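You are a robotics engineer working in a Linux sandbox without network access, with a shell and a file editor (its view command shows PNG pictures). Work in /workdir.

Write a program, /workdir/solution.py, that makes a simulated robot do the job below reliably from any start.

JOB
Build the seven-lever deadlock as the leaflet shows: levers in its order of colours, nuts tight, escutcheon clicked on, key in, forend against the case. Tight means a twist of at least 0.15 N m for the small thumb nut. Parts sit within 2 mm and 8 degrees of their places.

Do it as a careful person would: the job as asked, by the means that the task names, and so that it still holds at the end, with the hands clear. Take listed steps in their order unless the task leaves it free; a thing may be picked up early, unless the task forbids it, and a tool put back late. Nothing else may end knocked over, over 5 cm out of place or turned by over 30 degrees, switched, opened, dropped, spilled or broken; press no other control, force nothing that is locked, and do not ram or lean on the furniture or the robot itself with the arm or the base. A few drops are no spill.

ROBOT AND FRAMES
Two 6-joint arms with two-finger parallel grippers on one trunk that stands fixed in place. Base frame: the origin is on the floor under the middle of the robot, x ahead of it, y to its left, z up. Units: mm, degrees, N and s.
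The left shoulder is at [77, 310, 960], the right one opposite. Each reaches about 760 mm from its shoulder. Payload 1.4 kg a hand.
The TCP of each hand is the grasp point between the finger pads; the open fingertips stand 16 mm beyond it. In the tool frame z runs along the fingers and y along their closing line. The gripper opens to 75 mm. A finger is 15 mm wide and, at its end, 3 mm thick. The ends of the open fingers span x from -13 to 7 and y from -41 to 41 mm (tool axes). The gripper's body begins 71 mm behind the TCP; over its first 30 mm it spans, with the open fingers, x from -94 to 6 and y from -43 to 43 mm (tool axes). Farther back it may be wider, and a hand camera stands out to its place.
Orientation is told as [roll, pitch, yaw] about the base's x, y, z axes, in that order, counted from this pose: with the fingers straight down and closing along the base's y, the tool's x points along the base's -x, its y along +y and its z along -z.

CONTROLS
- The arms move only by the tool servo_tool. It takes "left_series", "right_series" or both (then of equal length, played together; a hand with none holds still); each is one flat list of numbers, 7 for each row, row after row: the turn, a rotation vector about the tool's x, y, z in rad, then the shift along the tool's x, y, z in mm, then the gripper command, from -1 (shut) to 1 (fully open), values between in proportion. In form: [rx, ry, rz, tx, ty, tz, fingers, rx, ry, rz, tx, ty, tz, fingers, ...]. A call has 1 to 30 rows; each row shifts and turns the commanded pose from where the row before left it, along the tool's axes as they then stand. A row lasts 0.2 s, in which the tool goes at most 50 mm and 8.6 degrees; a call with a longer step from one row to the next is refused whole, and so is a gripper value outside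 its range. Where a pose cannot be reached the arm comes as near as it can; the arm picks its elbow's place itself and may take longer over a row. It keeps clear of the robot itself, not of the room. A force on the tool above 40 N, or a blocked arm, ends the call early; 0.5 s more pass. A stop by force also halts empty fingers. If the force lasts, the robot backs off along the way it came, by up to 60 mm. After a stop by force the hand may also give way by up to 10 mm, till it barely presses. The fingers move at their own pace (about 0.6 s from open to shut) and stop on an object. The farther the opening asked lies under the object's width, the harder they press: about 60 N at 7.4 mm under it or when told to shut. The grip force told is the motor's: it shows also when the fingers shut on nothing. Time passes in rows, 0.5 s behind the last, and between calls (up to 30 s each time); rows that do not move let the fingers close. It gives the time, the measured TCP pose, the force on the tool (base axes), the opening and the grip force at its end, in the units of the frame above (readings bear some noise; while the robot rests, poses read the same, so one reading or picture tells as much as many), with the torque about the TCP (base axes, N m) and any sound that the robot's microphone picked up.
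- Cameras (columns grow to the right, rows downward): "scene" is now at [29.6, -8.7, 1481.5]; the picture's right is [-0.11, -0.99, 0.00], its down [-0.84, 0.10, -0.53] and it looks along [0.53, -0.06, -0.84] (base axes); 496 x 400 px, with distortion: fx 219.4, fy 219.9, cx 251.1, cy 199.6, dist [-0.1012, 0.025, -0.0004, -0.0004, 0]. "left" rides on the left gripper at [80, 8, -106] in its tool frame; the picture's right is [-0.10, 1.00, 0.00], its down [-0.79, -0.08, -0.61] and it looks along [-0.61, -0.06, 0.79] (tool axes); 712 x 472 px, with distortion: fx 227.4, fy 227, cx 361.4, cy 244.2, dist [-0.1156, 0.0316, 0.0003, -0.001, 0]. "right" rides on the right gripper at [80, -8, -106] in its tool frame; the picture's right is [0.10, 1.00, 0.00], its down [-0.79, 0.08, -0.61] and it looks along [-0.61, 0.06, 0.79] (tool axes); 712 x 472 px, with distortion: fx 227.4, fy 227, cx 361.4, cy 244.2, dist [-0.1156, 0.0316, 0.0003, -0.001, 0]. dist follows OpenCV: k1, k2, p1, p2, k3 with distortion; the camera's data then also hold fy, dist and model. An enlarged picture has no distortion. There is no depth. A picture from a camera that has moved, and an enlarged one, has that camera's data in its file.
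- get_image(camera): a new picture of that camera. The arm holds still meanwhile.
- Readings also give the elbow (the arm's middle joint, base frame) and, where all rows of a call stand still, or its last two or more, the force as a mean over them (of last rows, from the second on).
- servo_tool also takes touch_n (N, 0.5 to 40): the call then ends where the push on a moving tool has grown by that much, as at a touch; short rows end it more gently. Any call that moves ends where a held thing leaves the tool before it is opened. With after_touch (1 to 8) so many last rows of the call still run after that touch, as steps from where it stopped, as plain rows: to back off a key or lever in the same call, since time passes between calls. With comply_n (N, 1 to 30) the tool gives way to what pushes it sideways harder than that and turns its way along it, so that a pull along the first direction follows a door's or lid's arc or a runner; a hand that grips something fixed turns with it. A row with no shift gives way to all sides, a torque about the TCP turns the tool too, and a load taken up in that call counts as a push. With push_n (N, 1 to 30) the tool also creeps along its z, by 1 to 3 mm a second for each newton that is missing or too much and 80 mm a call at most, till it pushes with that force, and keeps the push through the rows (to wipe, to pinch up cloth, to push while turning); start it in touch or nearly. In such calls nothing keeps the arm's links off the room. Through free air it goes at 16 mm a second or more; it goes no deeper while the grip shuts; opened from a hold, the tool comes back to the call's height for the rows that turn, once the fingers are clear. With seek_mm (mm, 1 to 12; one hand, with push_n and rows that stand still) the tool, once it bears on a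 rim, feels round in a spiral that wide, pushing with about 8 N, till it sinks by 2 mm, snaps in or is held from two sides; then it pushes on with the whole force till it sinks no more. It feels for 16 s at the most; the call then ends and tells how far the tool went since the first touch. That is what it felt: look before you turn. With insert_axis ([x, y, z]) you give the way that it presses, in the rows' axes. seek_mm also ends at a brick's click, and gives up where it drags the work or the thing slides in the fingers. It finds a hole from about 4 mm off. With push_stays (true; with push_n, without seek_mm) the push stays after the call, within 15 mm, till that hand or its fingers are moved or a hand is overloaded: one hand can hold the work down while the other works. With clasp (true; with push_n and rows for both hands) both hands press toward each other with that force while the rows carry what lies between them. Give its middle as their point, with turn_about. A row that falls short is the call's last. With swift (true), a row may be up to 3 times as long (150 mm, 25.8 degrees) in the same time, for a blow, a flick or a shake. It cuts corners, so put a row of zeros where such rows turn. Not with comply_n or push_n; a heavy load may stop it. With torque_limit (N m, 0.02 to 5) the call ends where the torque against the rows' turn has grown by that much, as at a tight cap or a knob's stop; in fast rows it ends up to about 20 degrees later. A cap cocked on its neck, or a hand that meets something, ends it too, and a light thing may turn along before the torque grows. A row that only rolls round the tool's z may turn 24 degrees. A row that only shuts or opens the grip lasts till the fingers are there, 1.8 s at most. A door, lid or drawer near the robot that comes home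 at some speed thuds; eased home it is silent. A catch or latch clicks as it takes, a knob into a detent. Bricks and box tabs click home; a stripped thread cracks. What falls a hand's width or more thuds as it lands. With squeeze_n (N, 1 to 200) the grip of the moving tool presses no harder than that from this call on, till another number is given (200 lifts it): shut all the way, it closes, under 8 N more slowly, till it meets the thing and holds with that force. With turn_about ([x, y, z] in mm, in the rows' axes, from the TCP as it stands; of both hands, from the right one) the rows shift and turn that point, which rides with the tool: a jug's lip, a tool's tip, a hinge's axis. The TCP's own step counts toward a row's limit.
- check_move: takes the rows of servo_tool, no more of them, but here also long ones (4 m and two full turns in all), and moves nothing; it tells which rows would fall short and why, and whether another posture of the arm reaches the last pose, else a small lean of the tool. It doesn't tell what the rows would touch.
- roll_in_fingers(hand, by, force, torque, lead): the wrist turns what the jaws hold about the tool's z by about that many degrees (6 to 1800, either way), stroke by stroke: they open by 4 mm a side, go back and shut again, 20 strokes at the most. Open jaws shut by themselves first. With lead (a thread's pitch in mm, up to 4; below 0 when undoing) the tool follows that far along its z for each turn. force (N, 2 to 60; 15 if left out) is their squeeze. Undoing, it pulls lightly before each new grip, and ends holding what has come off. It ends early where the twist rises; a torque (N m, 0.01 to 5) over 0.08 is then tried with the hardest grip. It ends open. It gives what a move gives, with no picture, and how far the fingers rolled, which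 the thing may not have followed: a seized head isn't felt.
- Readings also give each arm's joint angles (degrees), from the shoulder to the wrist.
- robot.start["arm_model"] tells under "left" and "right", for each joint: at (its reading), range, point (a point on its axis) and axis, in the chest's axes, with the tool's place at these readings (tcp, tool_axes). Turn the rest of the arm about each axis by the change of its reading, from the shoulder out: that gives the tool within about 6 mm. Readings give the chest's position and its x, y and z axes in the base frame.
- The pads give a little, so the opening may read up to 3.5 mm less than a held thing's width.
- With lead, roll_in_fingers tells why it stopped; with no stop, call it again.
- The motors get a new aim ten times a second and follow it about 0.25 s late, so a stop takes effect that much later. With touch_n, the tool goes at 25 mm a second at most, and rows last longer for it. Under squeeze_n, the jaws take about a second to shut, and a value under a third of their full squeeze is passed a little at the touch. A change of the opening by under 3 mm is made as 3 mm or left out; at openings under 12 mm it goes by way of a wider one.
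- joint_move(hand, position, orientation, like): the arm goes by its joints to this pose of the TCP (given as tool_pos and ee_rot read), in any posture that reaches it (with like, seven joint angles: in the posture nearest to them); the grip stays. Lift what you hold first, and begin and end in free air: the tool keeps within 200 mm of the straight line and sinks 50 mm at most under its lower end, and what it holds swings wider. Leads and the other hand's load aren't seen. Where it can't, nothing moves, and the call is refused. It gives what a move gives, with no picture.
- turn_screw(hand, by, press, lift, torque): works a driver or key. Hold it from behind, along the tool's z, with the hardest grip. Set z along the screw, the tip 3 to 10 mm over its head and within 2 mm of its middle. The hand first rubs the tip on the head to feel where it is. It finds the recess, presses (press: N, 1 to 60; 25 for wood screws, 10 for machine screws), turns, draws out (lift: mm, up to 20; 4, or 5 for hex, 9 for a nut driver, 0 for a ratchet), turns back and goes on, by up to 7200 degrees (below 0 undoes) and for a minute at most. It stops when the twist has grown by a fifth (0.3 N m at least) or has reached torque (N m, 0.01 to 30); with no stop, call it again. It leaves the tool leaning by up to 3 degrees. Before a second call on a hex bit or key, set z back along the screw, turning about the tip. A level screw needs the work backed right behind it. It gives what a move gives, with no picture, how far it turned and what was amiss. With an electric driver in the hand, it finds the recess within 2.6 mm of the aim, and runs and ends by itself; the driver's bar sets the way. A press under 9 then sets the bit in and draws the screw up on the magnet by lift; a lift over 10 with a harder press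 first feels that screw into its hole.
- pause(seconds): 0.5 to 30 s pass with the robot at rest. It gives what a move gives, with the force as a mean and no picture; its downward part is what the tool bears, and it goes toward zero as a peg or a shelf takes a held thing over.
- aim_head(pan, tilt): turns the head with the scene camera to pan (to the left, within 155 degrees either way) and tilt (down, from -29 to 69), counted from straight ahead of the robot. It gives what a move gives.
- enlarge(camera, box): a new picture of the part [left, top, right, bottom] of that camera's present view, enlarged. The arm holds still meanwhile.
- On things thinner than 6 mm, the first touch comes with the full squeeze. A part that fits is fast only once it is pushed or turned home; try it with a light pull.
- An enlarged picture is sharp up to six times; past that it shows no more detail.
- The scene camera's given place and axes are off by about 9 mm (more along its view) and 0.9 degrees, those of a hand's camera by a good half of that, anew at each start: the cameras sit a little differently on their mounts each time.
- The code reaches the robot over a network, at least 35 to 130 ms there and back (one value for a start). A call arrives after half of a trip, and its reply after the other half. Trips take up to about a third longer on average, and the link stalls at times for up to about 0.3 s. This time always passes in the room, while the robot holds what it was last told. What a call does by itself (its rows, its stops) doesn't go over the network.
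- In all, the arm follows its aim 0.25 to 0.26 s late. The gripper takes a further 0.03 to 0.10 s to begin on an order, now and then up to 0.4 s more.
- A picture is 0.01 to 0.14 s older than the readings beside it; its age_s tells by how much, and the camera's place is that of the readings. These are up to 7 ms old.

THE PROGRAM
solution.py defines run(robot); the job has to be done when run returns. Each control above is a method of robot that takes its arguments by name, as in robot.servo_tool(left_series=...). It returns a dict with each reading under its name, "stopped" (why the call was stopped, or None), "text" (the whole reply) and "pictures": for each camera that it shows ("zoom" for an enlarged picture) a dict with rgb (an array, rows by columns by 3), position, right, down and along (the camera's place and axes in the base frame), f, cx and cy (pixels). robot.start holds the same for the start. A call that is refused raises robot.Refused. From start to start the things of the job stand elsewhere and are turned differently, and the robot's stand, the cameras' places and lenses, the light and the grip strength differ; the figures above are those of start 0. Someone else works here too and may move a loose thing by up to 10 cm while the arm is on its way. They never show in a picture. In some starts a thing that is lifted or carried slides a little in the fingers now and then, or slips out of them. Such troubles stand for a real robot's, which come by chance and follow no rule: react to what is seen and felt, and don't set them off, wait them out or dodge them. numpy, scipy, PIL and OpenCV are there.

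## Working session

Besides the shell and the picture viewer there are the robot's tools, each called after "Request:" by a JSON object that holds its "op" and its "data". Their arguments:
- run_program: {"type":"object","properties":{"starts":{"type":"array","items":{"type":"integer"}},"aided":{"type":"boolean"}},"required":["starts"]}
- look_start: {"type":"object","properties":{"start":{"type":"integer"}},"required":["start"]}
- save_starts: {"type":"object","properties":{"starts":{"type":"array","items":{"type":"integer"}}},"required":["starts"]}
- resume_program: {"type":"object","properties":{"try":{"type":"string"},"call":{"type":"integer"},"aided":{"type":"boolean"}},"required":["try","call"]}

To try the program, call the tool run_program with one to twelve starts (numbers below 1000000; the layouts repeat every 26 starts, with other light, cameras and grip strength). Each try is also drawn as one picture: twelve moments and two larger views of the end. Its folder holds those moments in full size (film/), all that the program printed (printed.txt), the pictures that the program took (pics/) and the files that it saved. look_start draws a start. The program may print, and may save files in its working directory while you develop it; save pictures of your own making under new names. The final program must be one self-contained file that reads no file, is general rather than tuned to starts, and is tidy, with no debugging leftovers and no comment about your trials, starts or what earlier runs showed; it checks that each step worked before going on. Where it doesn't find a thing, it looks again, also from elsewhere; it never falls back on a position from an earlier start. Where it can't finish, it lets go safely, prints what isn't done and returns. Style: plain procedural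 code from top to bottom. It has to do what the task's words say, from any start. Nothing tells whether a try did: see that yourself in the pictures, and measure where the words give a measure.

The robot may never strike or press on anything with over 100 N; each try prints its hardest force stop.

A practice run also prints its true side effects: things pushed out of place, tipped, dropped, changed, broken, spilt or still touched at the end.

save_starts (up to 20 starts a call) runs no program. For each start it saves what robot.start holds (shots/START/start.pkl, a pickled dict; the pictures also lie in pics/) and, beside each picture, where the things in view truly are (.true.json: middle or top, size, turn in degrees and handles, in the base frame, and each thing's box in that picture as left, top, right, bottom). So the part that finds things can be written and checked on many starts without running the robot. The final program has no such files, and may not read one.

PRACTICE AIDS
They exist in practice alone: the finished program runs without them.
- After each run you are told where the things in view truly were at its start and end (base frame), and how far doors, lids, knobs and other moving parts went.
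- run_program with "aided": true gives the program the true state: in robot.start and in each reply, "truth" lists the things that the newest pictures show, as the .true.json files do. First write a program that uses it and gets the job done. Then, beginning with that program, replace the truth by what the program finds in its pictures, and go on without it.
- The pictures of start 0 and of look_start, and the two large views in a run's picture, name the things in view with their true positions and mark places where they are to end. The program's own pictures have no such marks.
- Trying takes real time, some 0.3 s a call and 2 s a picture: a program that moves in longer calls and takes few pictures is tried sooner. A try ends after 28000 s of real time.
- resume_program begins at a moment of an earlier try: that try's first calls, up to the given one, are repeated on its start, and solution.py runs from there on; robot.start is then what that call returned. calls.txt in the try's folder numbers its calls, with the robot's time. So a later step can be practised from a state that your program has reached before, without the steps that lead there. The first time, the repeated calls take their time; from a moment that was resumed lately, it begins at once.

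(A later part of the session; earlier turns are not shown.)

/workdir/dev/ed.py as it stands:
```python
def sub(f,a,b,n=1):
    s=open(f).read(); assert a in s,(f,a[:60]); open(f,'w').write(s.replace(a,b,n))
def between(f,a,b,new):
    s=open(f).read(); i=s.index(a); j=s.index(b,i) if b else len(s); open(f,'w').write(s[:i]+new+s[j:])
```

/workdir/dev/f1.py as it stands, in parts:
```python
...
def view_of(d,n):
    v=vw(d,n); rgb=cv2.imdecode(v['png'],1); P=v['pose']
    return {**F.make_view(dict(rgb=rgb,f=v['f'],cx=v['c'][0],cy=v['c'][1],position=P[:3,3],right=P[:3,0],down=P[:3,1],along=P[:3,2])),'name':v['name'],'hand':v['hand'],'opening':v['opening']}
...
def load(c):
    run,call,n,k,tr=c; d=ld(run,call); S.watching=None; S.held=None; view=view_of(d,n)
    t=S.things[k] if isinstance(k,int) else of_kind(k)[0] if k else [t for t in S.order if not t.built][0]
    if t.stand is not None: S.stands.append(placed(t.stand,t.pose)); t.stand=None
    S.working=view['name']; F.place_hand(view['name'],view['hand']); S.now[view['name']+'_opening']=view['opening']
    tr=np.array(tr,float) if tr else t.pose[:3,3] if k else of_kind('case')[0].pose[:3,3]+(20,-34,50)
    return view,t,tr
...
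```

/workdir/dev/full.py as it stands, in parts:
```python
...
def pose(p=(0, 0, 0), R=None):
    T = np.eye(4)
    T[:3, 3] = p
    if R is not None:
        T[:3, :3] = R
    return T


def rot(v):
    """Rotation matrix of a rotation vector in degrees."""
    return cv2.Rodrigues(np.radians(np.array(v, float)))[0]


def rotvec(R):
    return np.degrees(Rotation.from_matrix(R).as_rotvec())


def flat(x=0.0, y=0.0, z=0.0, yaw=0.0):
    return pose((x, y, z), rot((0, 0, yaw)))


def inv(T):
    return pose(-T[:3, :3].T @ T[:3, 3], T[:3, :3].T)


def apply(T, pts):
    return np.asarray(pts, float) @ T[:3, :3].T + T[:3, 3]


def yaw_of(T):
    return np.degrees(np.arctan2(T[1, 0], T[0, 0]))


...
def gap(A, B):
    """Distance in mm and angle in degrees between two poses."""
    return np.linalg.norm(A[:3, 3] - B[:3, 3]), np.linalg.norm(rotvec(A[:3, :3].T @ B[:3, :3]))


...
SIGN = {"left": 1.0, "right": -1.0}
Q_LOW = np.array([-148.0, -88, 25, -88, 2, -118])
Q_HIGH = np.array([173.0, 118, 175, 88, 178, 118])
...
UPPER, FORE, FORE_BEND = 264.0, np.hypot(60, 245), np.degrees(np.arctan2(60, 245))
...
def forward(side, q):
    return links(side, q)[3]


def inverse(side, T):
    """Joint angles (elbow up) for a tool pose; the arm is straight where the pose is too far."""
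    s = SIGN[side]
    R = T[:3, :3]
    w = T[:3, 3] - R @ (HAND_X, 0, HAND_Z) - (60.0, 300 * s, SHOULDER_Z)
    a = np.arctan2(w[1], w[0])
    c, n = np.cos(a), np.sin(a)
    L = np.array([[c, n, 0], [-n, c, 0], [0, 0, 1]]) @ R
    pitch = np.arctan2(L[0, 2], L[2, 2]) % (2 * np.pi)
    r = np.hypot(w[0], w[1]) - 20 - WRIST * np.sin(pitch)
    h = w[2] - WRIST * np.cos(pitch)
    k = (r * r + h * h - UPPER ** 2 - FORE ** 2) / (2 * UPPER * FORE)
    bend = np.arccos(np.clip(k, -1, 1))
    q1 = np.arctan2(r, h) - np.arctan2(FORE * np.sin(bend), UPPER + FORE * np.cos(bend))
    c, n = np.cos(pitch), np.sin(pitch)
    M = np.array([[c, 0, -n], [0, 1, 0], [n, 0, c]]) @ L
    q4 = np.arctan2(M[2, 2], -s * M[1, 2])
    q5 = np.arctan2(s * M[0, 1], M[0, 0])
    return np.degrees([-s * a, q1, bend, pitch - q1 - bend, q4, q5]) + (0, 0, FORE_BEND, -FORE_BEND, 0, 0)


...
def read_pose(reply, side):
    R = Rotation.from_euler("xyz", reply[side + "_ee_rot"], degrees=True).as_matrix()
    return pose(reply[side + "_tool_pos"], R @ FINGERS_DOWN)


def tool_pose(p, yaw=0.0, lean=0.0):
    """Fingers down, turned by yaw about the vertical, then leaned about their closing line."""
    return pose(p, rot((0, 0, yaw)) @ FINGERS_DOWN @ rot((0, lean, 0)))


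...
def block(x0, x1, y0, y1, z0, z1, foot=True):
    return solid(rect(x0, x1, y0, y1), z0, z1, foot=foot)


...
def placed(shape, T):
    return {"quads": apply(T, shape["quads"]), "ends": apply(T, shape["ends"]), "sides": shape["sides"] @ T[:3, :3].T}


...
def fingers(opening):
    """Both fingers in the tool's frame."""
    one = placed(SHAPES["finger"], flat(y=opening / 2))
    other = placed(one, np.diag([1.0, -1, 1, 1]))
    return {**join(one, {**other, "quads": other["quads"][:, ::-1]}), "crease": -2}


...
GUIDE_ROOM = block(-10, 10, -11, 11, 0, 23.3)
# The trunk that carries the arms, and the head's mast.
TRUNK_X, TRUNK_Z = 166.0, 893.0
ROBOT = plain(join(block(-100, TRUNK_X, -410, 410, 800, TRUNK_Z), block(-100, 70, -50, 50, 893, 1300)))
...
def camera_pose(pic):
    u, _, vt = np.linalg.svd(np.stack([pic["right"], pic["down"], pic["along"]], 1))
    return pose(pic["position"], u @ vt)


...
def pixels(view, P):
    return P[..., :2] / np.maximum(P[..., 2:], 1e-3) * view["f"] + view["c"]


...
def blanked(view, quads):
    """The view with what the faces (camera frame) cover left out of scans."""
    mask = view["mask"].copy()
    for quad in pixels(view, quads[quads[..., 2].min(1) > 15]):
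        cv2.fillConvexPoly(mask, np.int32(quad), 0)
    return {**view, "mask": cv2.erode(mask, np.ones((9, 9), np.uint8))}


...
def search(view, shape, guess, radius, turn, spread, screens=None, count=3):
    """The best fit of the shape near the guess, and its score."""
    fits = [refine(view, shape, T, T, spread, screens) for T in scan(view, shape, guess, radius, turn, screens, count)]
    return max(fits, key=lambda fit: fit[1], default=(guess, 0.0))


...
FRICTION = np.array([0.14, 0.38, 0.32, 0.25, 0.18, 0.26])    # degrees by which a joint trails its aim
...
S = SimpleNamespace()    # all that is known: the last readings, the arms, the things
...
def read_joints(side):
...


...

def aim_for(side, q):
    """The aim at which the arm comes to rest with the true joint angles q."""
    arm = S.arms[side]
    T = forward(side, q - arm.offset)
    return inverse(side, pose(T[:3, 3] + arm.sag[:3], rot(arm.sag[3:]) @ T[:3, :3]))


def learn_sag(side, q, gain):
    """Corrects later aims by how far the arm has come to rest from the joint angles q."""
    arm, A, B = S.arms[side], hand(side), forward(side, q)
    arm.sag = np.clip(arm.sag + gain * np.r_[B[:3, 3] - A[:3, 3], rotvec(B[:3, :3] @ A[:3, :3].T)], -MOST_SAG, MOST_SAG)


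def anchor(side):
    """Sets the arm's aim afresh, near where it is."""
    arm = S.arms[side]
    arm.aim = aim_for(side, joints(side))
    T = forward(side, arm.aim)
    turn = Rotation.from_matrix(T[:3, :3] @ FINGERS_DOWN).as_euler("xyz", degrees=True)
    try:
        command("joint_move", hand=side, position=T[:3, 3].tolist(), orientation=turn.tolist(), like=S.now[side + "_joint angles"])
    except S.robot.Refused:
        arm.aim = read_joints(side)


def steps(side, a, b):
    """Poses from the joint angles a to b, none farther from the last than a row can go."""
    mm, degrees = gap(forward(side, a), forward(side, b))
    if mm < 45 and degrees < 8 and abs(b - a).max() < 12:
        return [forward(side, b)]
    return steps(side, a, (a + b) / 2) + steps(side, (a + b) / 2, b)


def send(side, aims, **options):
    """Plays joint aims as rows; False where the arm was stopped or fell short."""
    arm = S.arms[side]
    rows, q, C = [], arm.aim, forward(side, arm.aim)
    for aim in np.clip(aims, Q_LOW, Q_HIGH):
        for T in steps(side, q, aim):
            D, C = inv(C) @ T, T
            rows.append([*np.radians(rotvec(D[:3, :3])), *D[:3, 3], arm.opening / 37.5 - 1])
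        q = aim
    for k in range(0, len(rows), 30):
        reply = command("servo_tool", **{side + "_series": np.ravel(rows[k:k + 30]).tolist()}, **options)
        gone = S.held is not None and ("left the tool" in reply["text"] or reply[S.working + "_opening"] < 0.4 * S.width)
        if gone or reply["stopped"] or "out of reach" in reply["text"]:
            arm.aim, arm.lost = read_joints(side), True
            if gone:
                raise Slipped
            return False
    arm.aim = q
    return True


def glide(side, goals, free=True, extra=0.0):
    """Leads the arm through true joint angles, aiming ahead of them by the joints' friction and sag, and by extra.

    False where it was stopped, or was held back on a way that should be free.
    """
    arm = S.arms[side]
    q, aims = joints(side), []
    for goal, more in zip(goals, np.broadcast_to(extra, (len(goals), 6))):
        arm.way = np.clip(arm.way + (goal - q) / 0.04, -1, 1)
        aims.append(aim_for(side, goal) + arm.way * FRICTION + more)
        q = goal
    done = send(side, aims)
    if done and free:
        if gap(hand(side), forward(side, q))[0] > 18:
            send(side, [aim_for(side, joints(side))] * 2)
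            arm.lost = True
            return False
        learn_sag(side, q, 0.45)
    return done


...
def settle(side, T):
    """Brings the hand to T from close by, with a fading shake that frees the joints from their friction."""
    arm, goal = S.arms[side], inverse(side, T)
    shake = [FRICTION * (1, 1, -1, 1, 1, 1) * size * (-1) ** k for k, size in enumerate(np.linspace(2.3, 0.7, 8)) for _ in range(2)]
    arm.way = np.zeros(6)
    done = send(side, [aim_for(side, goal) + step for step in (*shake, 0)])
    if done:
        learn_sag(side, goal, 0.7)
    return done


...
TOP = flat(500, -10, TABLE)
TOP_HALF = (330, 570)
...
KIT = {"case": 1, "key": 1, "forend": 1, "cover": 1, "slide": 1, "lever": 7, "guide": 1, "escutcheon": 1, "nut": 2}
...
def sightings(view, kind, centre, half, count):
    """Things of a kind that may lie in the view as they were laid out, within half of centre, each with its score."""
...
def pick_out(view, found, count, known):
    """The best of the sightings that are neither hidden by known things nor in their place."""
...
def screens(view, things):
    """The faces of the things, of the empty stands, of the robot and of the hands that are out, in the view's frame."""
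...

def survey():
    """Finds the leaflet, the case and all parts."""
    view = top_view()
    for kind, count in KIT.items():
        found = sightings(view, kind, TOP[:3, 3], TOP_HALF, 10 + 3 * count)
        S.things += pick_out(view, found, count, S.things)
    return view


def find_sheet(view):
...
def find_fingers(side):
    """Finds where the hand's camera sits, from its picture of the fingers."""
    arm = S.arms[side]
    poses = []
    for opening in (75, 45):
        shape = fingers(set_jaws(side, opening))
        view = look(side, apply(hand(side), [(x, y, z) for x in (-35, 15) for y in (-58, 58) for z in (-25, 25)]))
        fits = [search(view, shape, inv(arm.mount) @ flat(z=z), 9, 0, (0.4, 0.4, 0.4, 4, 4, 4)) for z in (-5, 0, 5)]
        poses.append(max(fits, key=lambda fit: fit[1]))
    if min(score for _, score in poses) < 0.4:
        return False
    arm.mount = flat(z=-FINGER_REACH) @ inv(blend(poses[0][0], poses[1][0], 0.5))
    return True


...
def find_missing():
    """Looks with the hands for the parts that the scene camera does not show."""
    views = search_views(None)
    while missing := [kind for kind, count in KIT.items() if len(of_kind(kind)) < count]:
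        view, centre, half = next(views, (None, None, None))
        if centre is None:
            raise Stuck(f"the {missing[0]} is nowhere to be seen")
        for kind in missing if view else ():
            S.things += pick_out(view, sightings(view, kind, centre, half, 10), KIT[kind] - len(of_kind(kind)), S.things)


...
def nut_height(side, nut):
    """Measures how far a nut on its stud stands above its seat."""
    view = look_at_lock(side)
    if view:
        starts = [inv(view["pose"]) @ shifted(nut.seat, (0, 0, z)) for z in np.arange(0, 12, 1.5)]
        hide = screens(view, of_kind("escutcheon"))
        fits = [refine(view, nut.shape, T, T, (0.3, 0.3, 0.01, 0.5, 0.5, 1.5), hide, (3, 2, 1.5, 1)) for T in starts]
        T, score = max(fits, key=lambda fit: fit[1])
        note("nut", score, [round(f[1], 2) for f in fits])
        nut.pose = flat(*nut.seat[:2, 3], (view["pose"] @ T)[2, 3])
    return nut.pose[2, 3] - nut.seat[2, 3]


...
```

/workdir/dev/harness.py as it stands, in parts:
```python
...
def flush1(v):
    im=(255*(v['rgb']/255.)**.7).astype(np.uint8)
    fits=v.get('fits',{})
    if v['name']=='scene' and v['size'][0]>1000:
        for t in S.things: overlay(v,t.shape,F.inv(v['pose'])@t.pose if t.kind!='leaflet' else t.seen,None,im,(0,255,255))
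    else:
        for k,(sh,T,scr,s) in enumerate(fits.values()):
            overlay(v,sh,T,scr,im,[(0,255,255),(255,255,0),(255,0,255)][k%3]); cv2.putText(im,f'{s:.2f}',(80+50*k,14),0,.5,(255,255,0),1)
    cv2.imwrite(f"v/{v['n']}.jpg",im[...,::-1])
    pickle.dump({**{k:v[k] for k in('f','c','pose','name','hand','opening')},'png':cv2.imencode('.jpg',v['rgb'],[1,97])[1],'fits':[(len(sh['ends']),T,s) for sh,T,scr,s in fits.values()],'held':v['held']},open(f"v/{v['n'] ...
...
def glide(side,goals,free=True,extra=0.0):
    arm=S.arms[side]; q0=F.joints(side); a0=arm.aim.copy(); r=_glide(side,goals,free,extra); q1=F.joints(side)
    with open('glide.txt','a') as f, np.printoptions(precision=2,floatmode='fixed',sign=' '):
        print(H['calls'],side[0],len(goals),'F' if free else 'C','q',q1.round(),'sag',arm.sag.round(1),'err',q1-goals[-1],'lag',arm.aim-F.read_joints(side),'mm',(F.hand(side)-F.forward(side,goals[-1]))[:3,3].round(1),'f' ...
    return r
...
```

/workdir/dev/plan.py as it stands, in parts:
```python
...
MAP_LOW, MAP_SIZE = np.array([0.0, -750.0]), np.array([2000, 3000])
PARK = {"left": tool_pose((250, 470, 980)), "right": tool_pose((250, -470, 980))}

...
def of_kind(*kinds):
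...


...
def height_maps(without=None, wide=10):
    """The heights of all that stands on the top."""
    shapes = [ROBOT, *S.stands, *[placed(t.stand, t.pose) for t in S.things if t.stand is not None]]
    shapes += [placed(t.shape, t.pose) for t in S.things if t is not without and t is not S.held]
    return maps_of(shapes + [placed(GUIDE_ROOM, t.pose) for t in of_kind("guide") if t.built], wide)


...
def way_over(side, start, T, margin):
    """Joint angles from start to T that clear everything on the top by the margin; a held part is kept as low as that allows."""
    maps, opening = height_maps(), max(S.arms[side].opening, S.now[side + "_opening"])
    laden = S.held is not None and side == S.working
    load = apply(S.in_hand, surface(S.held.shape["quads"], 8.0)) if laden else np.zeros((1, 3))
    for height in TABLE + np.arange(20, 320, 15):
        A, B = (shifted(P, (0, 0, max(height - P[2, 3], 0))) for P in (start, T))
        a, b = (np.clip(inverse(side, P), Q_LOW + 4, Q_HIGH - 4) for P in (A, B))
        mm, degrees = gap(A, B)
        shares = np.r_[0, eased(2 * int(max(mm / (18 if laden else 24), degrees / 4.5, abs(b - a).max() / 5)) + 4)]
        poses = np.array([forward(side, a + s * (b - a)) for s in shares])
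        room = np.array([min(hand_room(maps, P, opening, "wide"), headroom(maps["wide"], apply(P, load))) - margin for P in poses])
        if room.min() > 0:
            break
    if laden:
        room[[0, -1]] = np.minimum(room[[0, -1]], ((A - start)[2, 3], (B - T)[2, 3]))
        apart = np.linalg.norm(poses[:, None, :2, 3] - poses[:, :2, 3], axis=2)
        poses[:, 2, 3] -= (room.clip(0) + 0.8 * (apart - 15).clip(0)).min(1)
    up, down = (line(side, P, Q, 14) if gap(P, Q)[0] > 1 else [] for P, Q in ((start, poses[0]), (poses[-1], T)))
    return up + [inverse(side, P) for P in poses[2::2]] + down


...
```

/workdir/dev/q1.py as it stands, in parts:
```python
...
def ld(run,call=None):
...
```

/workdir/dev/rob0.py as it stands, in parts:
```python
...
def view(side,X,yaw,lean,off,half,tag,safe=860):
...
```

View /workdir/pics/m.png

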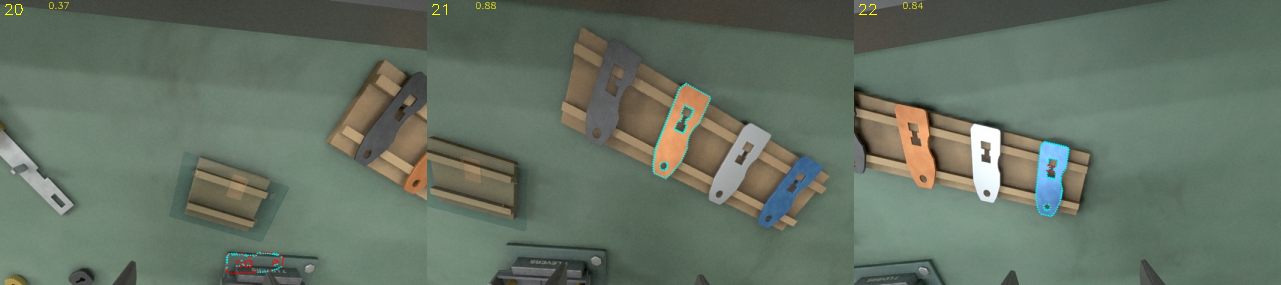

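```bash
cd /workdir/runs; tail -18 057_start26/glide.txt | head -11 | sed 's/\.00//g; s/  */ /g' | cut -c1-220; cat 057_*/glide.txt 052_*/glide.txt | python3 -c "
import sys,re,numpy as np
R=[]
for l in sys.stdin:
    if ' F q' not in l: continue
    a=[np.array(x.split(),float) for x in re.findall(r'\[(.*?)\]',l)]
    R.append((a[0][2],a[3][2],np.linalg.norm(a[1][:3]),np.linalg.norm(a[4])))
R=np.array(R)
for lo in (20,30,35,40,45,50,55,60,70,90):
    m=(R[:,0]>=lo)&(R[:,0]<lo+5+5*(lo<30)); print(lo,m.sum(),np.percentile(R[m,1],[5,50,95]).round(1) if m.any() else '',np.percentile(R[m,2],[50,95]).round(1) if m.any() else '',np.percentile(R[m,3],[50,95]).round(1) if m.any() else '')
"; cd ../dev; grep -n "leaflet" plan.py act.py | head; ls ../runs/057_start44/film | head -20
```

```text
667 r 14 C q [ 29 62 48 56 68 -57] sag [10.10 -0.30 5.40 0.40 -0.40 0.50] err [ 0.09 -0.01 -0.45 0.35 0.15 -0.26] lag [-0.87 3.46 -6.34 3.37 -0.83 -1.13] mm [ 0.60 0.60 2.10] f [-1 -1 3]
670 r 2 C q [ 29 62 48 56 68 -57] sag [10.10 -0.30 5.40 0.40 -0.40 0.50] err [-0.01 0.02 -0.20 0.13 -0.09 0.02] lag [-0.77 3.48 -6.71 3.65 -0.60 -1.41] mm [ 0.20 0.30 0.80] f [-2 -1 -1]
672 r 9 F q [ 29 62 41 63 68 -57] sag [ 9.10 -0.80 2.50 0.20 -0.10 0.40] err [-0.06 -0.14 -1.09 0.53 -0.21 -0.19] lag [-0.72 4.12 -8.86 4.91 -0.48 -0.69] mm [ 2.40 1.30 6.50] f [-2 0 -1]
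675 l 22 F q [-36 4 101 76 90 -36] sag [ 0.90 -0.50 -2.60 -0 -0.20 -0.10] err [-0.06 0.13 -0.10 0.25 0.01 0.01] lag [ 0 -0.51 1 -0.63 0.03 0.28] mm [-0.70 -0.10 0] f [-0 0 -0]
676 r 21 F q [ 34 57 52 52 104 33] sag [ 9.20 -1 2.20 0.30 -0.10 0.30] err [ 0.09 0 -0.16 0.20 0.10 -0.12] lag [-0.65 1.75 -4.07 1.52 -0.45 -0.63] mm [-0.40 0.30 0.60] f [-5 -5 -0]
678 r 7 F q [ 34 58 54 48 104 32] sag [ 9.10 -1.10 1.60 0.40 -0.10 0.20] err [ 0.08 0.30 -0.91 0.75 0.15 -0.33] lag [-0.95 2.07 -2.99 0.80 -0.89 -0.85] mm [ 0.30 0.40 1.40] f [-0 1 -0]
681 r 6 C q [ 34 58 55 47 104 33] sag [ 8.70 -1.70 -0.10 0.20 0.10 0.10] err [-0.04 -0.06 -0.62 0.64 0.11 0.25] lag [-0.66 2.41 -2.77 0.60 -0.49 -0.77] mm [ 0.80 -0.10 3.30] f [ 4 3 4]
682 r 20 C q [ 34 60 55 48 103 33] sag [ 8.70 -1.70 -0.10 0.20 0.10 0.10] err [ 0.21 1.70 -0.50 1.47 -0.37 0.35] lag [-0.91 11.86 3.48 8.11 -2.62 -0.87] mm [ -8.40 -1.60 -14] f [-0 -1 27]
683 r 8 C q [ 34 58 56 46 104 33] sag [ 8.70 -1.70 -0.10 0.20 0.10 0.10] err [ 0.07 -0.56 0.55 -0.43 0.10 0.23] lag [-0.98 2.16 -3.97 1.68 -0.48 -1.26] mm [ 0.20 0.80 2.60] f [ 5 5 1]
684 r 3 F q [ 34 58 56 47 103 33] sag [ 8.90 -1.30 1.70 0.20 0 0.20] err [-0.09 0 0.88 -0.83 -0.13 0.15] lag [-0.82 2.39 -4.98 2.60 -0.61 -1.18] mm [-0.50 -0.70 -3.90] f [-1 0 -0]
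685 r 8 F q [ 34 57 49 54 104 33] sag [ 8.40 -1.80 0.50 0.20 0.10 0.10] err [ 0.05 0.19 -0.93 0.53 0.01 -0.16] lag [-0.63 1.86 -4.33 1.96 -0.33 -0.94] mm [ 1 1 2.70] f [-0 -1 -0]
20 6 [-2.1 -0.8  4.4] [8.6 8.6] [ 37.7 108.3]
30 10 [-5.8 -2.1  1.8] [1.7 7. ] [3.4 5.8]
35 28 [-4.6 -0.4  1.6] [1.9 5.6] [ 3.  17.2]
40 68 [-5.8 -0.3  1.9] [3.5 8.5] [2.7 8. ]
45 225 [-4.5 -0.3  1.4] [2.8 8.1] [1.7 4.6]
50 393 [-3.2 -0.3  1.9] [2.4 7.5] [1.9 4.7]
55 311 [-2.6 -0.2  1.5] [2.4 8.6] [1.7 5.6]
60 352 [-1.5 -0.1  1.6] [2.7 7.2] [1.8 4.3]
70 242 [-2.3 -0.2  0.8] [2.8 7.5] [1.7 4.2]
90 205 [-1.  -0.1  0.7] [2.1 6.2] [1.6 4.2]
00_0s.png
01_62s.png
02_116s.png
03_171s.png
04_263s.png
05_422s.png
06_648s.png
07_844s.png
08_1050s.png
09_1230s.png
10_1520s.png
11_1863s.png
```

```bash
cd /workdir/runs/057_start44; python3 -c "
import cv2,numpy as np
a=[cv2.imread(f'film/{n}.png') for n in ('00_0s','11_1863s')]; print(a[0].shape)
b=cv2.imread('v/3.jpg'); b=cv2.resize(b,(1200,int(b.shape[0]*1200/b.shape[1])),interpolation=cv2.INTER_AREA)
a=np.hstack(a); a=cv2.resize(a,(1200,int(a.shape[0]*1200/a.shape[1])),interpolation=cv2.INTER_AREA)
cv2.imwrite('/workdir/pics/m.png',np.vstack([a,b]))"; grep -E "^[0-9]+ l " glide.txt | tail -9 | sed 's/\.00//g; s/  */ /g' | cut -c1-220; sed -n '736,747p' calls.txt | tr '\n' ';'
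```

```text
(400, 640, 3)
323 l 29 F q [-36 3 100 76 90 -36] sag [-1.40 -1.60 1.50 -0.20 -0.20 0.20] err [-0.10 -0.25 -0.70 0.78 -0.21 -0.15] lag [-0.17 -0.69 0.82 0.14 -0.34 -0.09] mm [-0.30 -0.30 4.10] f [-0 -2 -1]
349 l 22 F q [ 11 45 63 65 66 -75] sag [-1.90 -1.70 0.70 -0.20 -0 0.10] err [-0.03 -0.21 -0.03 -0.16 0.10 0.09] lag [ 0.34 -0.08 0.58 -0.66 -0.40 0.04] mm [ 1.20 0.30 1.80] f [-1 -0 -0]
365 l 22 F q [-36 4 100 76 90 -36] sag [-2.40 -1.70 0.60 -0.10 -0.10 0] err [ 0.14 0.46 -0.49 0.33 -0 0.28] lag [-0.34 -1.27 1.12 0.16 0.01 0.03] mm [ 1.10 -0.20 0.20] f [ 1 -0 1]
662 l 23 F q [ 7 46 65 64 50 -84] sag [-3.40 -0.80 0.50 -0.20 0.10 0.30] err [ 0.25 0.50 -0.94 0.29 0.12 -0.34] lag [ 0.09 -0.96 2.01 -1.43 -0.40 0.40] mm [ 2.20 -1.90 0.10] f [ 0 0 0]
676 l 23 F q [-36 4 100 76 90 -36] sag [-3.40 -0.40 0.50 0 -0.10 0.30] err [ 0.11 0.41 -0.37 0.53 -0.06 -0.05] lag [-0.62 -1.33 1.14 -0.05 0.13 0.21] mm [-0 -0.80 0] f [-3 -2 -2]
697 l 23 F q [ 7 45 67 63 50 -83] sag [-3.50 -0.40 0.70 -0 0.10 0.40] err [ 0.04 -0.24 0.50 -0.53 0.14 -0.27] lag [ 0.21 -0.68 1.35 -1.10 -0.26 0.59] mm [ 0.30 0 -0.50] f [-3 0 -1]
715 l 23 F q [-36 4 100 76 90 -36] sag [-4.40 -0.40 0.60 0 0 0.60] err [ 0.22 0.43 -0.54 0.25 -0.12 -0.14] lag [-0.76 -1.37 1.29 0.21 0.30 0.44] mm [ 2 -0.10 0.40] f [ 1 -0 1]
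723 l 19 F q [ 28 42 55 76 82 -48] sag [-3.20 -0.60 0.70 -0 -0 0.50] err [ 0.10 -0.57 1.01 -0.28 0 0.26] lag [ 0.34 -0.20 0.49 -0.22 -0.05 0.38] mm [-2.70 0.40 -0.20] f [-6 4 -2]
736 l 19 F q [-36 4 101 75 90 -36] sag [-4.30 -1 1 -0.10 0 0.60] err [ 0.15 0.35 -0.24 -0.32 0.02 0.10] lag [-0.66 -1.35 1.06 0.15 0.14 0.33] mm [ 2.40 0.90 -0.70] f [ 2 -0 1]
736 1829.7 s servo_tool;737 1836.5 s servo_tool;738 1836.9 s enlarge;739 1840.2 s servo_tool;740 1842.8 s servo_tool;741 1847.4 s servo_tool;742 1849.6 s servo_tool;743 1851.4 s servo_tool;744 1853.4 s servo_tool;745 1854.6 s servo_tool;746 1855.0 s enlarge;747 1862.6 s servo_tool;
```

View /workdir/pics/m.png

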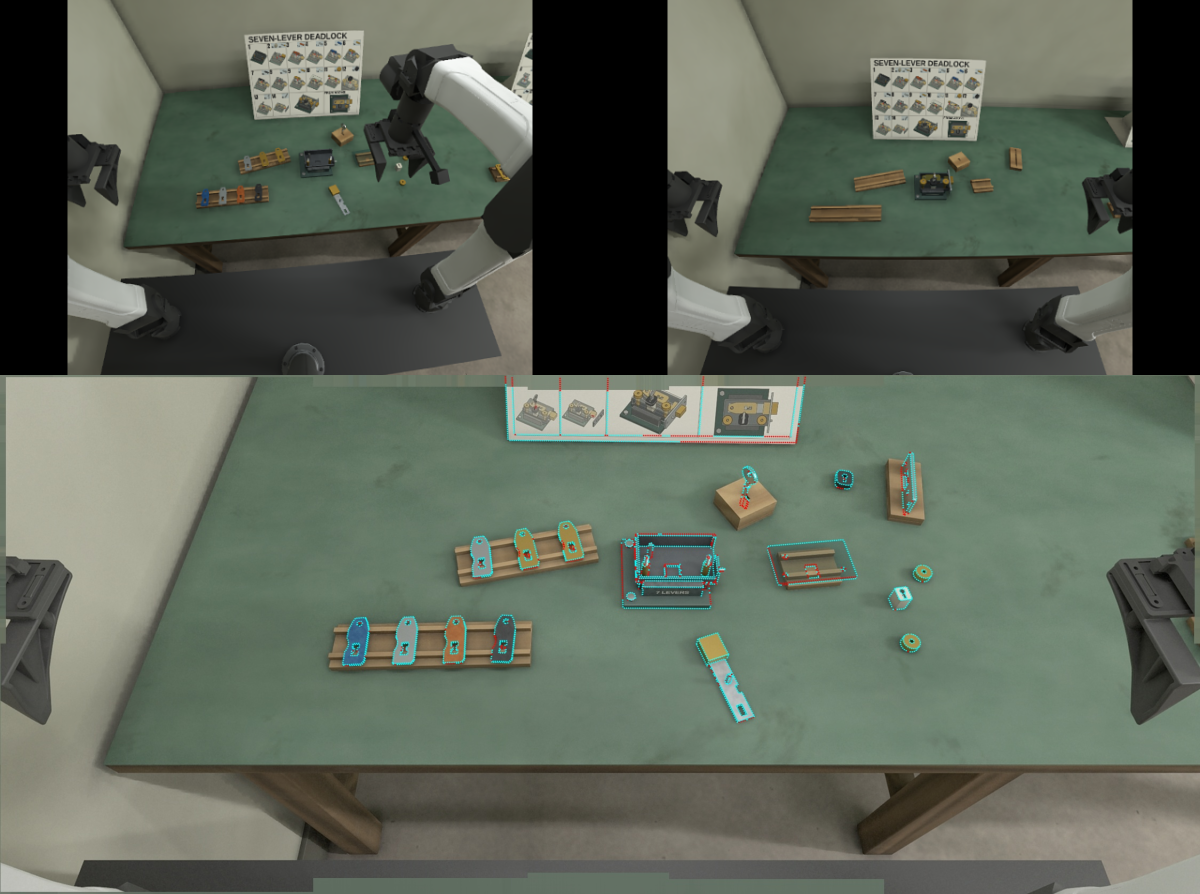

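```bash
cd /workdir/dev; cat > t4.py <<'E'
from f1 import *
import pickle
L=pickle.load(open('/workdir/dev/layouts.pkl','rb')); print(sorted({tuple(L[n]['case']) for n in range(20)}))
for s in (44,26,30,35,41,80,31,33):
    d=ld(f'57_{s}',100); v=view_of(d,3); case=of_kind('case')[0]; C=inv(S.head); out=[]
    for x in (-100,50,200):
        ys=np.arange(400,760.); P=apply(case.pose,np.c_[-ys,np.full(len(ys),x),0*ys]); uv=pixels(v,apply(C,P)).round().astype(int)
        ok=((uv>2)&(uv<v['size']-2)).all(1); c=v['tone'][uv[ok,1],uv[ok,0]]; g=np.abs(c[4:]-c[:-4]).sum(1); out.append(ys[ok][g.argmax()+2])
    lf=of_kind('leaflet')[0]
    print(s,case.pose[:2,3],round(yaw_of(case.pose),1),out,apply(lf.pose,[(-210,0,0),(210,297,0)]).ravel())
for n in range(20):
    st=pickle.load(open(f'/workdir/shots/{n}/start.pkl','rb')); print(n,L[n]['case'],st['left_tool_pos'],end='; ')
E
cd /tmp/w; python3 /workdir/dev/t4.py
```

```text
[(np.float64(381.450815218276), np.float64(-15.572573793444413)), (np.float64(386.02755237425197), np.float64(-60.36403299730675)), (np.float64(389.2226706865541), np.float64(53.362890829571114)), (np.float64(393.42999972425224), np.float64(55.41955081735392)), (np.float64(399.1458555668945), np.float64(-16.569104263541945)), (np.float64(435.30008486800483), np.float64(12.36831537803743)), (np.float64(438.55113052415896), np.float64(100.00720114117631)), (np.float64(473.829604216398), np.float64(-66.46884667017682)), (np.float64(474.16529640762155), np.float64(37.285171729153916)), (np.float64(480.11573048769105), np.float64(-12.385647866938346)), (np.float64(481.7377884499279), np.float64(44.708234373633786)), (np.float64(482.6807161968312), np.float64(-7.489300574595687)), (np.float64(489.44342529071014), np.float64(34.48483856999214)), (np.float64(489.6596616639494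), np.float64(-54.75485859906604)), (np.float64(493.66417516859656), np.float64(39.05309192707793)), (np.float64(507.92089096648334), np.float64(-4.4049730152234305)), (np.float64(525.429365854713), np.float64(-21.547615205111263)), (np.float64(529.9032857247711), np.float64(-45.088732780243845)), (np.float64(535.8164475456247), np.float64(12.865716865337603)), (np.float64(540.9393551152199), np.float64(-80.57642465187854))]
44 [ 527.9 -109.3] -90.4 [np.float64(403.0), np.float64(653.0), np.float64(654.0)] [ 765.3  114.9  744.   921.2 -309.8  988.9]
26 [534.3 -17.4] -91.4 [np.float64(722.0), np.float64(650.0), np.float64(650.0)] [ 772.9  271.5  737.2  917.  -149.8  994.9]
30 [442.   -1.8] -89.8 [np.float64(649.0), np.float64(672.0), np.float64(643.0)] [ 650.   111.9  741.1  820.6 -303.1  992.7]
35 [485.1  -9.3] -90.5 [np.float64(670.0), np.float64(721.0), np.float64(649.0)] [ 725.8  108.   744.6  879.5 -318.9  987. ]
41 [477.4  44.8] -90.3 [np.float64(576.0), np.float64(625.0), np.float64(643.0)] [ 647.4  269.3  736.4  822.3 -139.6  994.9]
80 [378.8  37.5] -91.2 [np.float64(532.0), np.float64(649.0), np.float64(718.0)] [544.5 354.6 736.8 644.9 -78.4 995.7]
31 [433.3 109.5] -87.9 [np.float64(518.0), np.float64(644.0), np.float64(653.0)] [581.  373.5 738.1 768.8 -31.1 994.4]
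33 [379.    3.5] -88.3 [np.float64(406.0), np.float64(718.0), np.float64(644.0)] [ 522.   254.9  741.1  770.  -119.9  991.3]
0 (np.float64(525.429365854713), np.float64(-21.547615205111263)) [274.1, 451.6, 979.4]; 1 (np.float64(393.42999972425224), np.float64(55.41955081735392)) [305.1, 138.6, 981.2]; 2 (np.float64(389.2226706865541), np.float64(53.362890829571114)) [332.5, 212.6, 980.4]; 3 (np.float64(399.1458555668945), np.float64(-16.569104263541945)) [272.3, 28.8, 982.1]; 4 (np.float64(435.30008486800483), np.float64(12.36831537803743)) [246.5, 481.0, 1005.7]; 5 (np.float64(438.55113052415896), np.float64(100.00720114117631)) [335.1, 211.1, 981.1]; 6 (np.float64(529.9032857247711), np.float64(-45.088732780243845)) [269.4, 452.3, 980.0]; 7 (np.float64(381.450815218276), np.float64(-15.572573793444413)) [301.9, 143.5, 1005.8]; 8 (np.float64(474.16529640762155), np.float64(37.285171729153916)) [296.5, 152.1, 1025.6]; 9 (np.float64(482.6807161968312), np.float64(-7.489300574595687)) [279.0, 438.1, 984.9]; 10 (np.float64(535.8164475456247), np.float64(12.865716865337603)) [305.0, 132.2, 981.0]; 11 (np.float64(386.02755237425197), np.float64(-60.36403299730675)) [269.5, 48.4, 981.8]; 12 (np.float64(489.44342529071014), np.float64(34.48483856999214)) [334.2, 211.1, 980.5]; 13 (np.float64(493.66417516859656), np.float64(39.05309192707793)) [250.7, 109.0, 1024.8]; 14 (np.float64(489.6596616639494), np.float64(-54.75485859906604)) [315.7, 108.6, 981.4]; 15 (np.float64(481.7377884499279), np.float64(44.708234373633786)) [230.5, 496.5, 1000.6]; 16 (np.float64(480.11573048769105), np.float64(-12.385647866938346)) [286.2, 429.2, 980.0]; 17 (np.float64(473.829604216398), np.float64(-66.46884667017682)) [317.9, 98.1, 981.6]; 18 (np.float64(540.9393551152199), np.float64(-80.57642465187854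)) [294.6, 414.7, 979.5]; 19 (np.float64(507.92089096648334), np.float64(-4.4049730152234305)) [266.2, 459.2, 980.1]; 
```

```bash
cd /workdir/dev; cat > e.py <<'E'
from ed import *
between('act.py','''def aim_for(side, q):''','''def learn_sag''','''def aim_for(side, q):
    """The aim at which the arm comes to rest with the true joint angles q: joint angles as read, and a shift and turn on top of them."""
    arm = S.arms[side]
    return np.r_[np.clip(q - arm.offset, Q_LOW, Q_HIGH), arm.sag]


def aim_pose(side, aim):
    T = forward(side, aim[:6])
    return pose(T[:3, 3] + aim[6:9], rot(aim[9:]) @ T[:3, :3])


''')
sub('act.py','''    T = forward(side, arm.aim)
    turn =''','''    T = aim_pose(side, arm.aim)
    turn =''')
sub('act.py','''        arm.aim = read_joints(side)
''','''        arm.aim = np.r_[read_joints(side), np.zeros(6)]
''')
between('act.py','''def steps(side, a, b):''','''    for k in range(0, len(rows), 30):''','''def steps(side, a, b):
    """Poses from the aim a to the aim b, none farther from the last than a row can go."""
    mm, degrees = gap(aim_pose(side, a), aim_pose(side, b))
    if mm < 45 and degrees < 8 and abs(b - a)[:6].max() < 12:
        return [aim_pose(side, b)]
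    return steps(side, a, (a + b) / 2) + steps(side, (a + b) / 2, b)


def send(side, aims, **options):
    """Plays aims as rows; False where the arm was stopped or fell short."""
    arm = S.arms[side]
    rows, last, C = [], arm.aim, aim_pose(side, arm.aim)
    for aim in aims:
        for T in steps(side, last, aim):
            D, C = inv(C) @ T, T
            rows.append([*np.radians(rotvec(D[:3, :3])), *D[:3, 3], arm.opening / 37.5 - 1])
        last = aim
''')
sub('act.py','''            arm.aim, arm.lost = read_joints(side), True''','''            arm.aim, arm.lost = np.r_[read_joints(side), np.zeros(6)], True''')
sub('act.py','''    arm.aim = q
    return True''','''    arm.aim = last
    return True''')
sub('act.py','''aims.append(aim_for(side, goal) + arm.way * FRICTION + more)''','''aims.append(aim_for(side, goal + arm.way * FRICTION + more))''')
sub('act.py','''[aim_for(side, goal) + step for step in (*shake, 0)]''','''[aim_for(side, goal + step) for step in (*shake, 0)]''')
sub('kin.py','''def inverse(side, T):
    """Joint angles (elbow up) for a tool pose; the arm is straight where the pose is too far."""''','''def inverse(side, T, straightest=FORE_BEND):
    """Joint angles (elbow up) for a tool pose; where it is too far, the arm points at it with the elbow at its straightest."""''')
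sub('kin.py','''    bend = np.arccos(np.clip(k, -1, 1))''','''    bend = max(np.arccos(np.clip(k, -1, 1)), np.radians(straightest - FORE_BEND))''')
sub('plan.py','''np.clip(inverse(side, P), Q_LOW + 4, Q_HIGH - 4)''','''np.clip(inverse(side, P, Q_LOW[2] + 4), Q_LOW + 4, Q_HIGH - 4)''')
sub('plan.py','''tool_pose((250, 470, 980))''','''tool_pose((250, 410, 980))''')
sub('plan.py','''    shapes = [ROBOT, *S.stands, *[placed(t.stand, t.pose) for t in S.things if t.stand is not None]]
''','''    shapes = [ROBOT, *S.stands, *[placed(WALL, t.pose) for t in of_kind("case")]]
    shapes += [placed(t.stand, t.pose) for t in S.things if t.stand is not None]
''')
sub('parts.py','''# The trunk that carries''','''# The wall at the bench's left end, with a margin for the arm, in the lock's frame.
WALL = block(-900, -620, -600, 600, 0, 700)
# The trunk that carries''')
sub('look.py','''for x in (-35, 15) for y in (-58, 58) for z in (-25, 25)]))
        fits = [search(view, shape, inv(arm.mount) @ flat(z=z), 9, 0, (0.4, 0.4, 0.4, 4, 4, 4)) for z in (-5, 0, 5)]''','''for x in (-35, 15) for y in (-58, 58) for z in (-25, 25)]))
        fits = [search(view, shape, inv(arm.mount) @ flat(z=z), 25, 0, (0.4, 0.4, 0.4, 4, 4, 4)) for z in range(-15, 16, 5)]''')
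sub('look.py','''        for kind in missing if view else ():
            S.things += pick_out(view, sightings(view, kind, centre, half, 10), KIT[kind] - len(of_kind(kind)), S.things)
''','''        if view:
            add_missing(view, centre, half)
''')
sub('look.py','''        S.things += pick_out(view, found, count, S.things)
    return view
''','''        S.things += pick_out(view, found, count, S.things)
    add_missing(view, TOP[:3, 3], TOP_HALF)
    return view
''')
sub('look.py','''def survey():''','''def add_missing(view, centre, half):
    """Seeks the parts that are still missing between the known things in a view."""
    bare = blanked(view, screens(view, S.things))
    for kind, count in KIT.items():
        if len(of_kind(kind)) < count:
            S.things += pick_out(view, sightings(bare, kind, centre, half, 15), count - len(of_kind(kind)), S.things)


def survey():''')
sub('harness.py',"arm.aim-F.read_joints(side)","arm.aim[:6]-F.read_joints(side)")
sub('harness.py',"    for t in S.things:\n        if t.kind!='lever'","    for a in S.arms.values(): a.aim=np.r_[a.aim,np.zeros(6)][:12]\n    for t in S.things:\n        if t.kind!='lever'")
E
python3 e.py; python3 build.py; grep -n "\.aim\b" full.py | grep -v "^.*arm.aim = " | cut -c1-140; cat > t5.py <<'E'
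from f1 import *
from harness import fmt
import pickle,glob
F.note=lambda *a: None
nom={}
st=pickle.load(open('/workdir/shots/0/start.pkl','rb'))
for s in SIGN: nom[s]=inv(read_pose(st,s))@camera_pose(st['pictures'][s])
for d in sorted(glob.glob('/workdir/runs/057_*')+glob.glob('/workdir/runs/052_*')):
    o=[]
    for n in (4,5,6,7):
        v=view_of(d,n); shape=fingers(v['opening']); m=nom[v['name']]
        T,s=max([search(v,shape,inv(m)@flat(z=z),25,0,(.4,.4,.4,4,4,4)) for z in range(-15,16,5)],key=lambda f:f[1])
        o.append(f"{s:.2f}{(inv(T)-m)[:3,3]}")
    print(d[-2:],*o)
E
cd /tmp/w; python3 /workdir/dev/t5.py | sed 's/  */ /g'
```

```text
2415 lines
675:    T = aim_pose(side, arm.aim)
694:    rows, last, C = [], arm.aim, aim_pose(side, arm.aim)
704:            arm.aim, arm.lost = np.r_[read_joints(side), np.zeros(6)], True
770:    send(side, [arm.aim], squeeze_n=squeeze)
53 0.69[ 7.2 -4.4 1.8] 0.69[ 8.1 -4.7 1.2] 0.65[ 1.5 0.9 -5.4] 0.66[ 2.1 0.8 -5.6]
54 0.69[6.4 1.4 8. ] 0.71[6.7 1.3 8.1] 0.70[2.7 1.1 1.2] 0.70[3.8 1.6 0.4]
57 0.63[-10.1 2.1 5.6] 0.62[-9.5 1.9 5.8] 0.69[-7.7 7.6 6.3] 0.66[-8.2 7.1 8.1]
58 0.64[ 1.1 -0.1 -1.2] 0.67[ 1.9 -0.3 -1.9] 0.69[-3.4 1.6 4.5] 0.72[-3.7 1.5 5.3]
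59 0.66[4.2 2.8 6.9] 0.68[5. 2.4 6.6] 0.62[-11.5 4.4 10.1] 0.69[-11.2 4.4 10.2]
60 0.64[ 1.3 -1.6 6.2] 0.64[ 0.7 -1.8 8.4] 0.66[ 3.4 0.1 -1.2] 0.67[ 3.4 -0.1 -0.2]
62 0.64[-3.8 -0. 7.9] 0.66[-3.5 -0.3 8.1] 0.61[-8.2 -3.1 13.3] 0.68[-7.7 -2.7 13.2]
63 0.70[ 4.3 4.4 -2.9] 0.67[ 4.9 4.2 -3.2] 0.68[ 1.5 -0.4 -0.7] 0.70[ 1.7 -0.5 -0.6]
64 0.67[1. 6.6 1.9] 0.65[0.4 6. 3.6] 0.68[-2.2 2.4 7.2] 0.72[-1.8 2.4 7.5]
65 0.64[-6.1 2.6 5.7] 0.65[-6.2 2.4 6. ] 0.64[-4.7 -2.3 8.6] 0.65[-4.1 -1.9 8.4]
66 0.64[-4.9 -4.6 10.2] 0.66[-4.9 -4.7 10.7] 0.67[ 3. -1.5 -4.2] 0.64[ 3.8 -0.9 -4.5]
68 0.63[-8.1 -5. 6.8] 0.67[-8. -5. 6.9] 0.68[ 2. -1.1 -0.6] 0.69[ 2. -1.1 -0.3]
26 0.68[-0.3 1.4 3.3] 0.68[0.8 1.3 2.2] 0.62[-5.4 -1.3 -4.3] 0.61[-4.8 -1.2 -4.4]
29 0.62[ 1.7 0.1 -0.3] 0.62[1.5 0.1 1. ] 0.66[-0.6 -0.9 3.5] 0.68[-0.3 -1.2 3.8]
30 0.68[1.2 3.5 3.6] 0.68[0.4 3.1 5.2] 0.66[-1.7 0.8 -1.4] 0.68[-1.7 0.8 -1. ]
31 0.67[-4.7 2.1 11.8] 0.69[-4.2 1.8 11.5] 0.61[-3.4 1.7 -6.2] 0.64[-3. 1.5 -6.2]
33 0.69[6. 1.5 0.3] 0.68[ 6.7 1.2 -0.1] 0.70[-3.1 -4. 2.2] 0.69[-2.5 -3.8 1.3]
35 0.68[ 3.6 -3.9 5.8] 0.70[ 4.4 -4.3 5.2] 0.63[ 7. 0.3 -7. ] 0.63[ 6.7 0.3 -6.2]
39 0.68[-0.9 -1.2 2. ] 0.67[ 0. -1.4 0.8] 0.67[-0.7 4.2 6. ] 0.69[-0.7 3.9 6.4]
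41 0.68[-1.2 1.6 3.2] 0.71[-1.5 1.3 3.8] 0.63[-3.1 -0. -5. ] 0.65[-3. -0.2 -4.5]
43 0.76[ 7.4 -6.2 16.4] 0.77[ 7.4 -6. 16.4] 0.75[ 7.5 -6. 16.2] 0.76[ 7.4 -6. 16.5]
44 0.64[ 0.2 -0.8 -6.4] 0.67[ 0.4 -1. -6.4] 0.70[ 9.1 -2.1 -6.7] 0.72[ 9.2 -2.5 -6.3]
45 0.67[ 3.1 -1.1 -1.3] 0.66[ 4.6 -1.4 -2.3] 0.66[3.3 0.9 3.3] 0.70[3.2 0.9 3.6]
80 0.66[ 4.6 -3.8 2.2] 0.69[ 5.5 -3.7 1.9] 0.70[ 0.5 4.8 -1.9] 0.71[ 0.2 4.3 -1. ]
```

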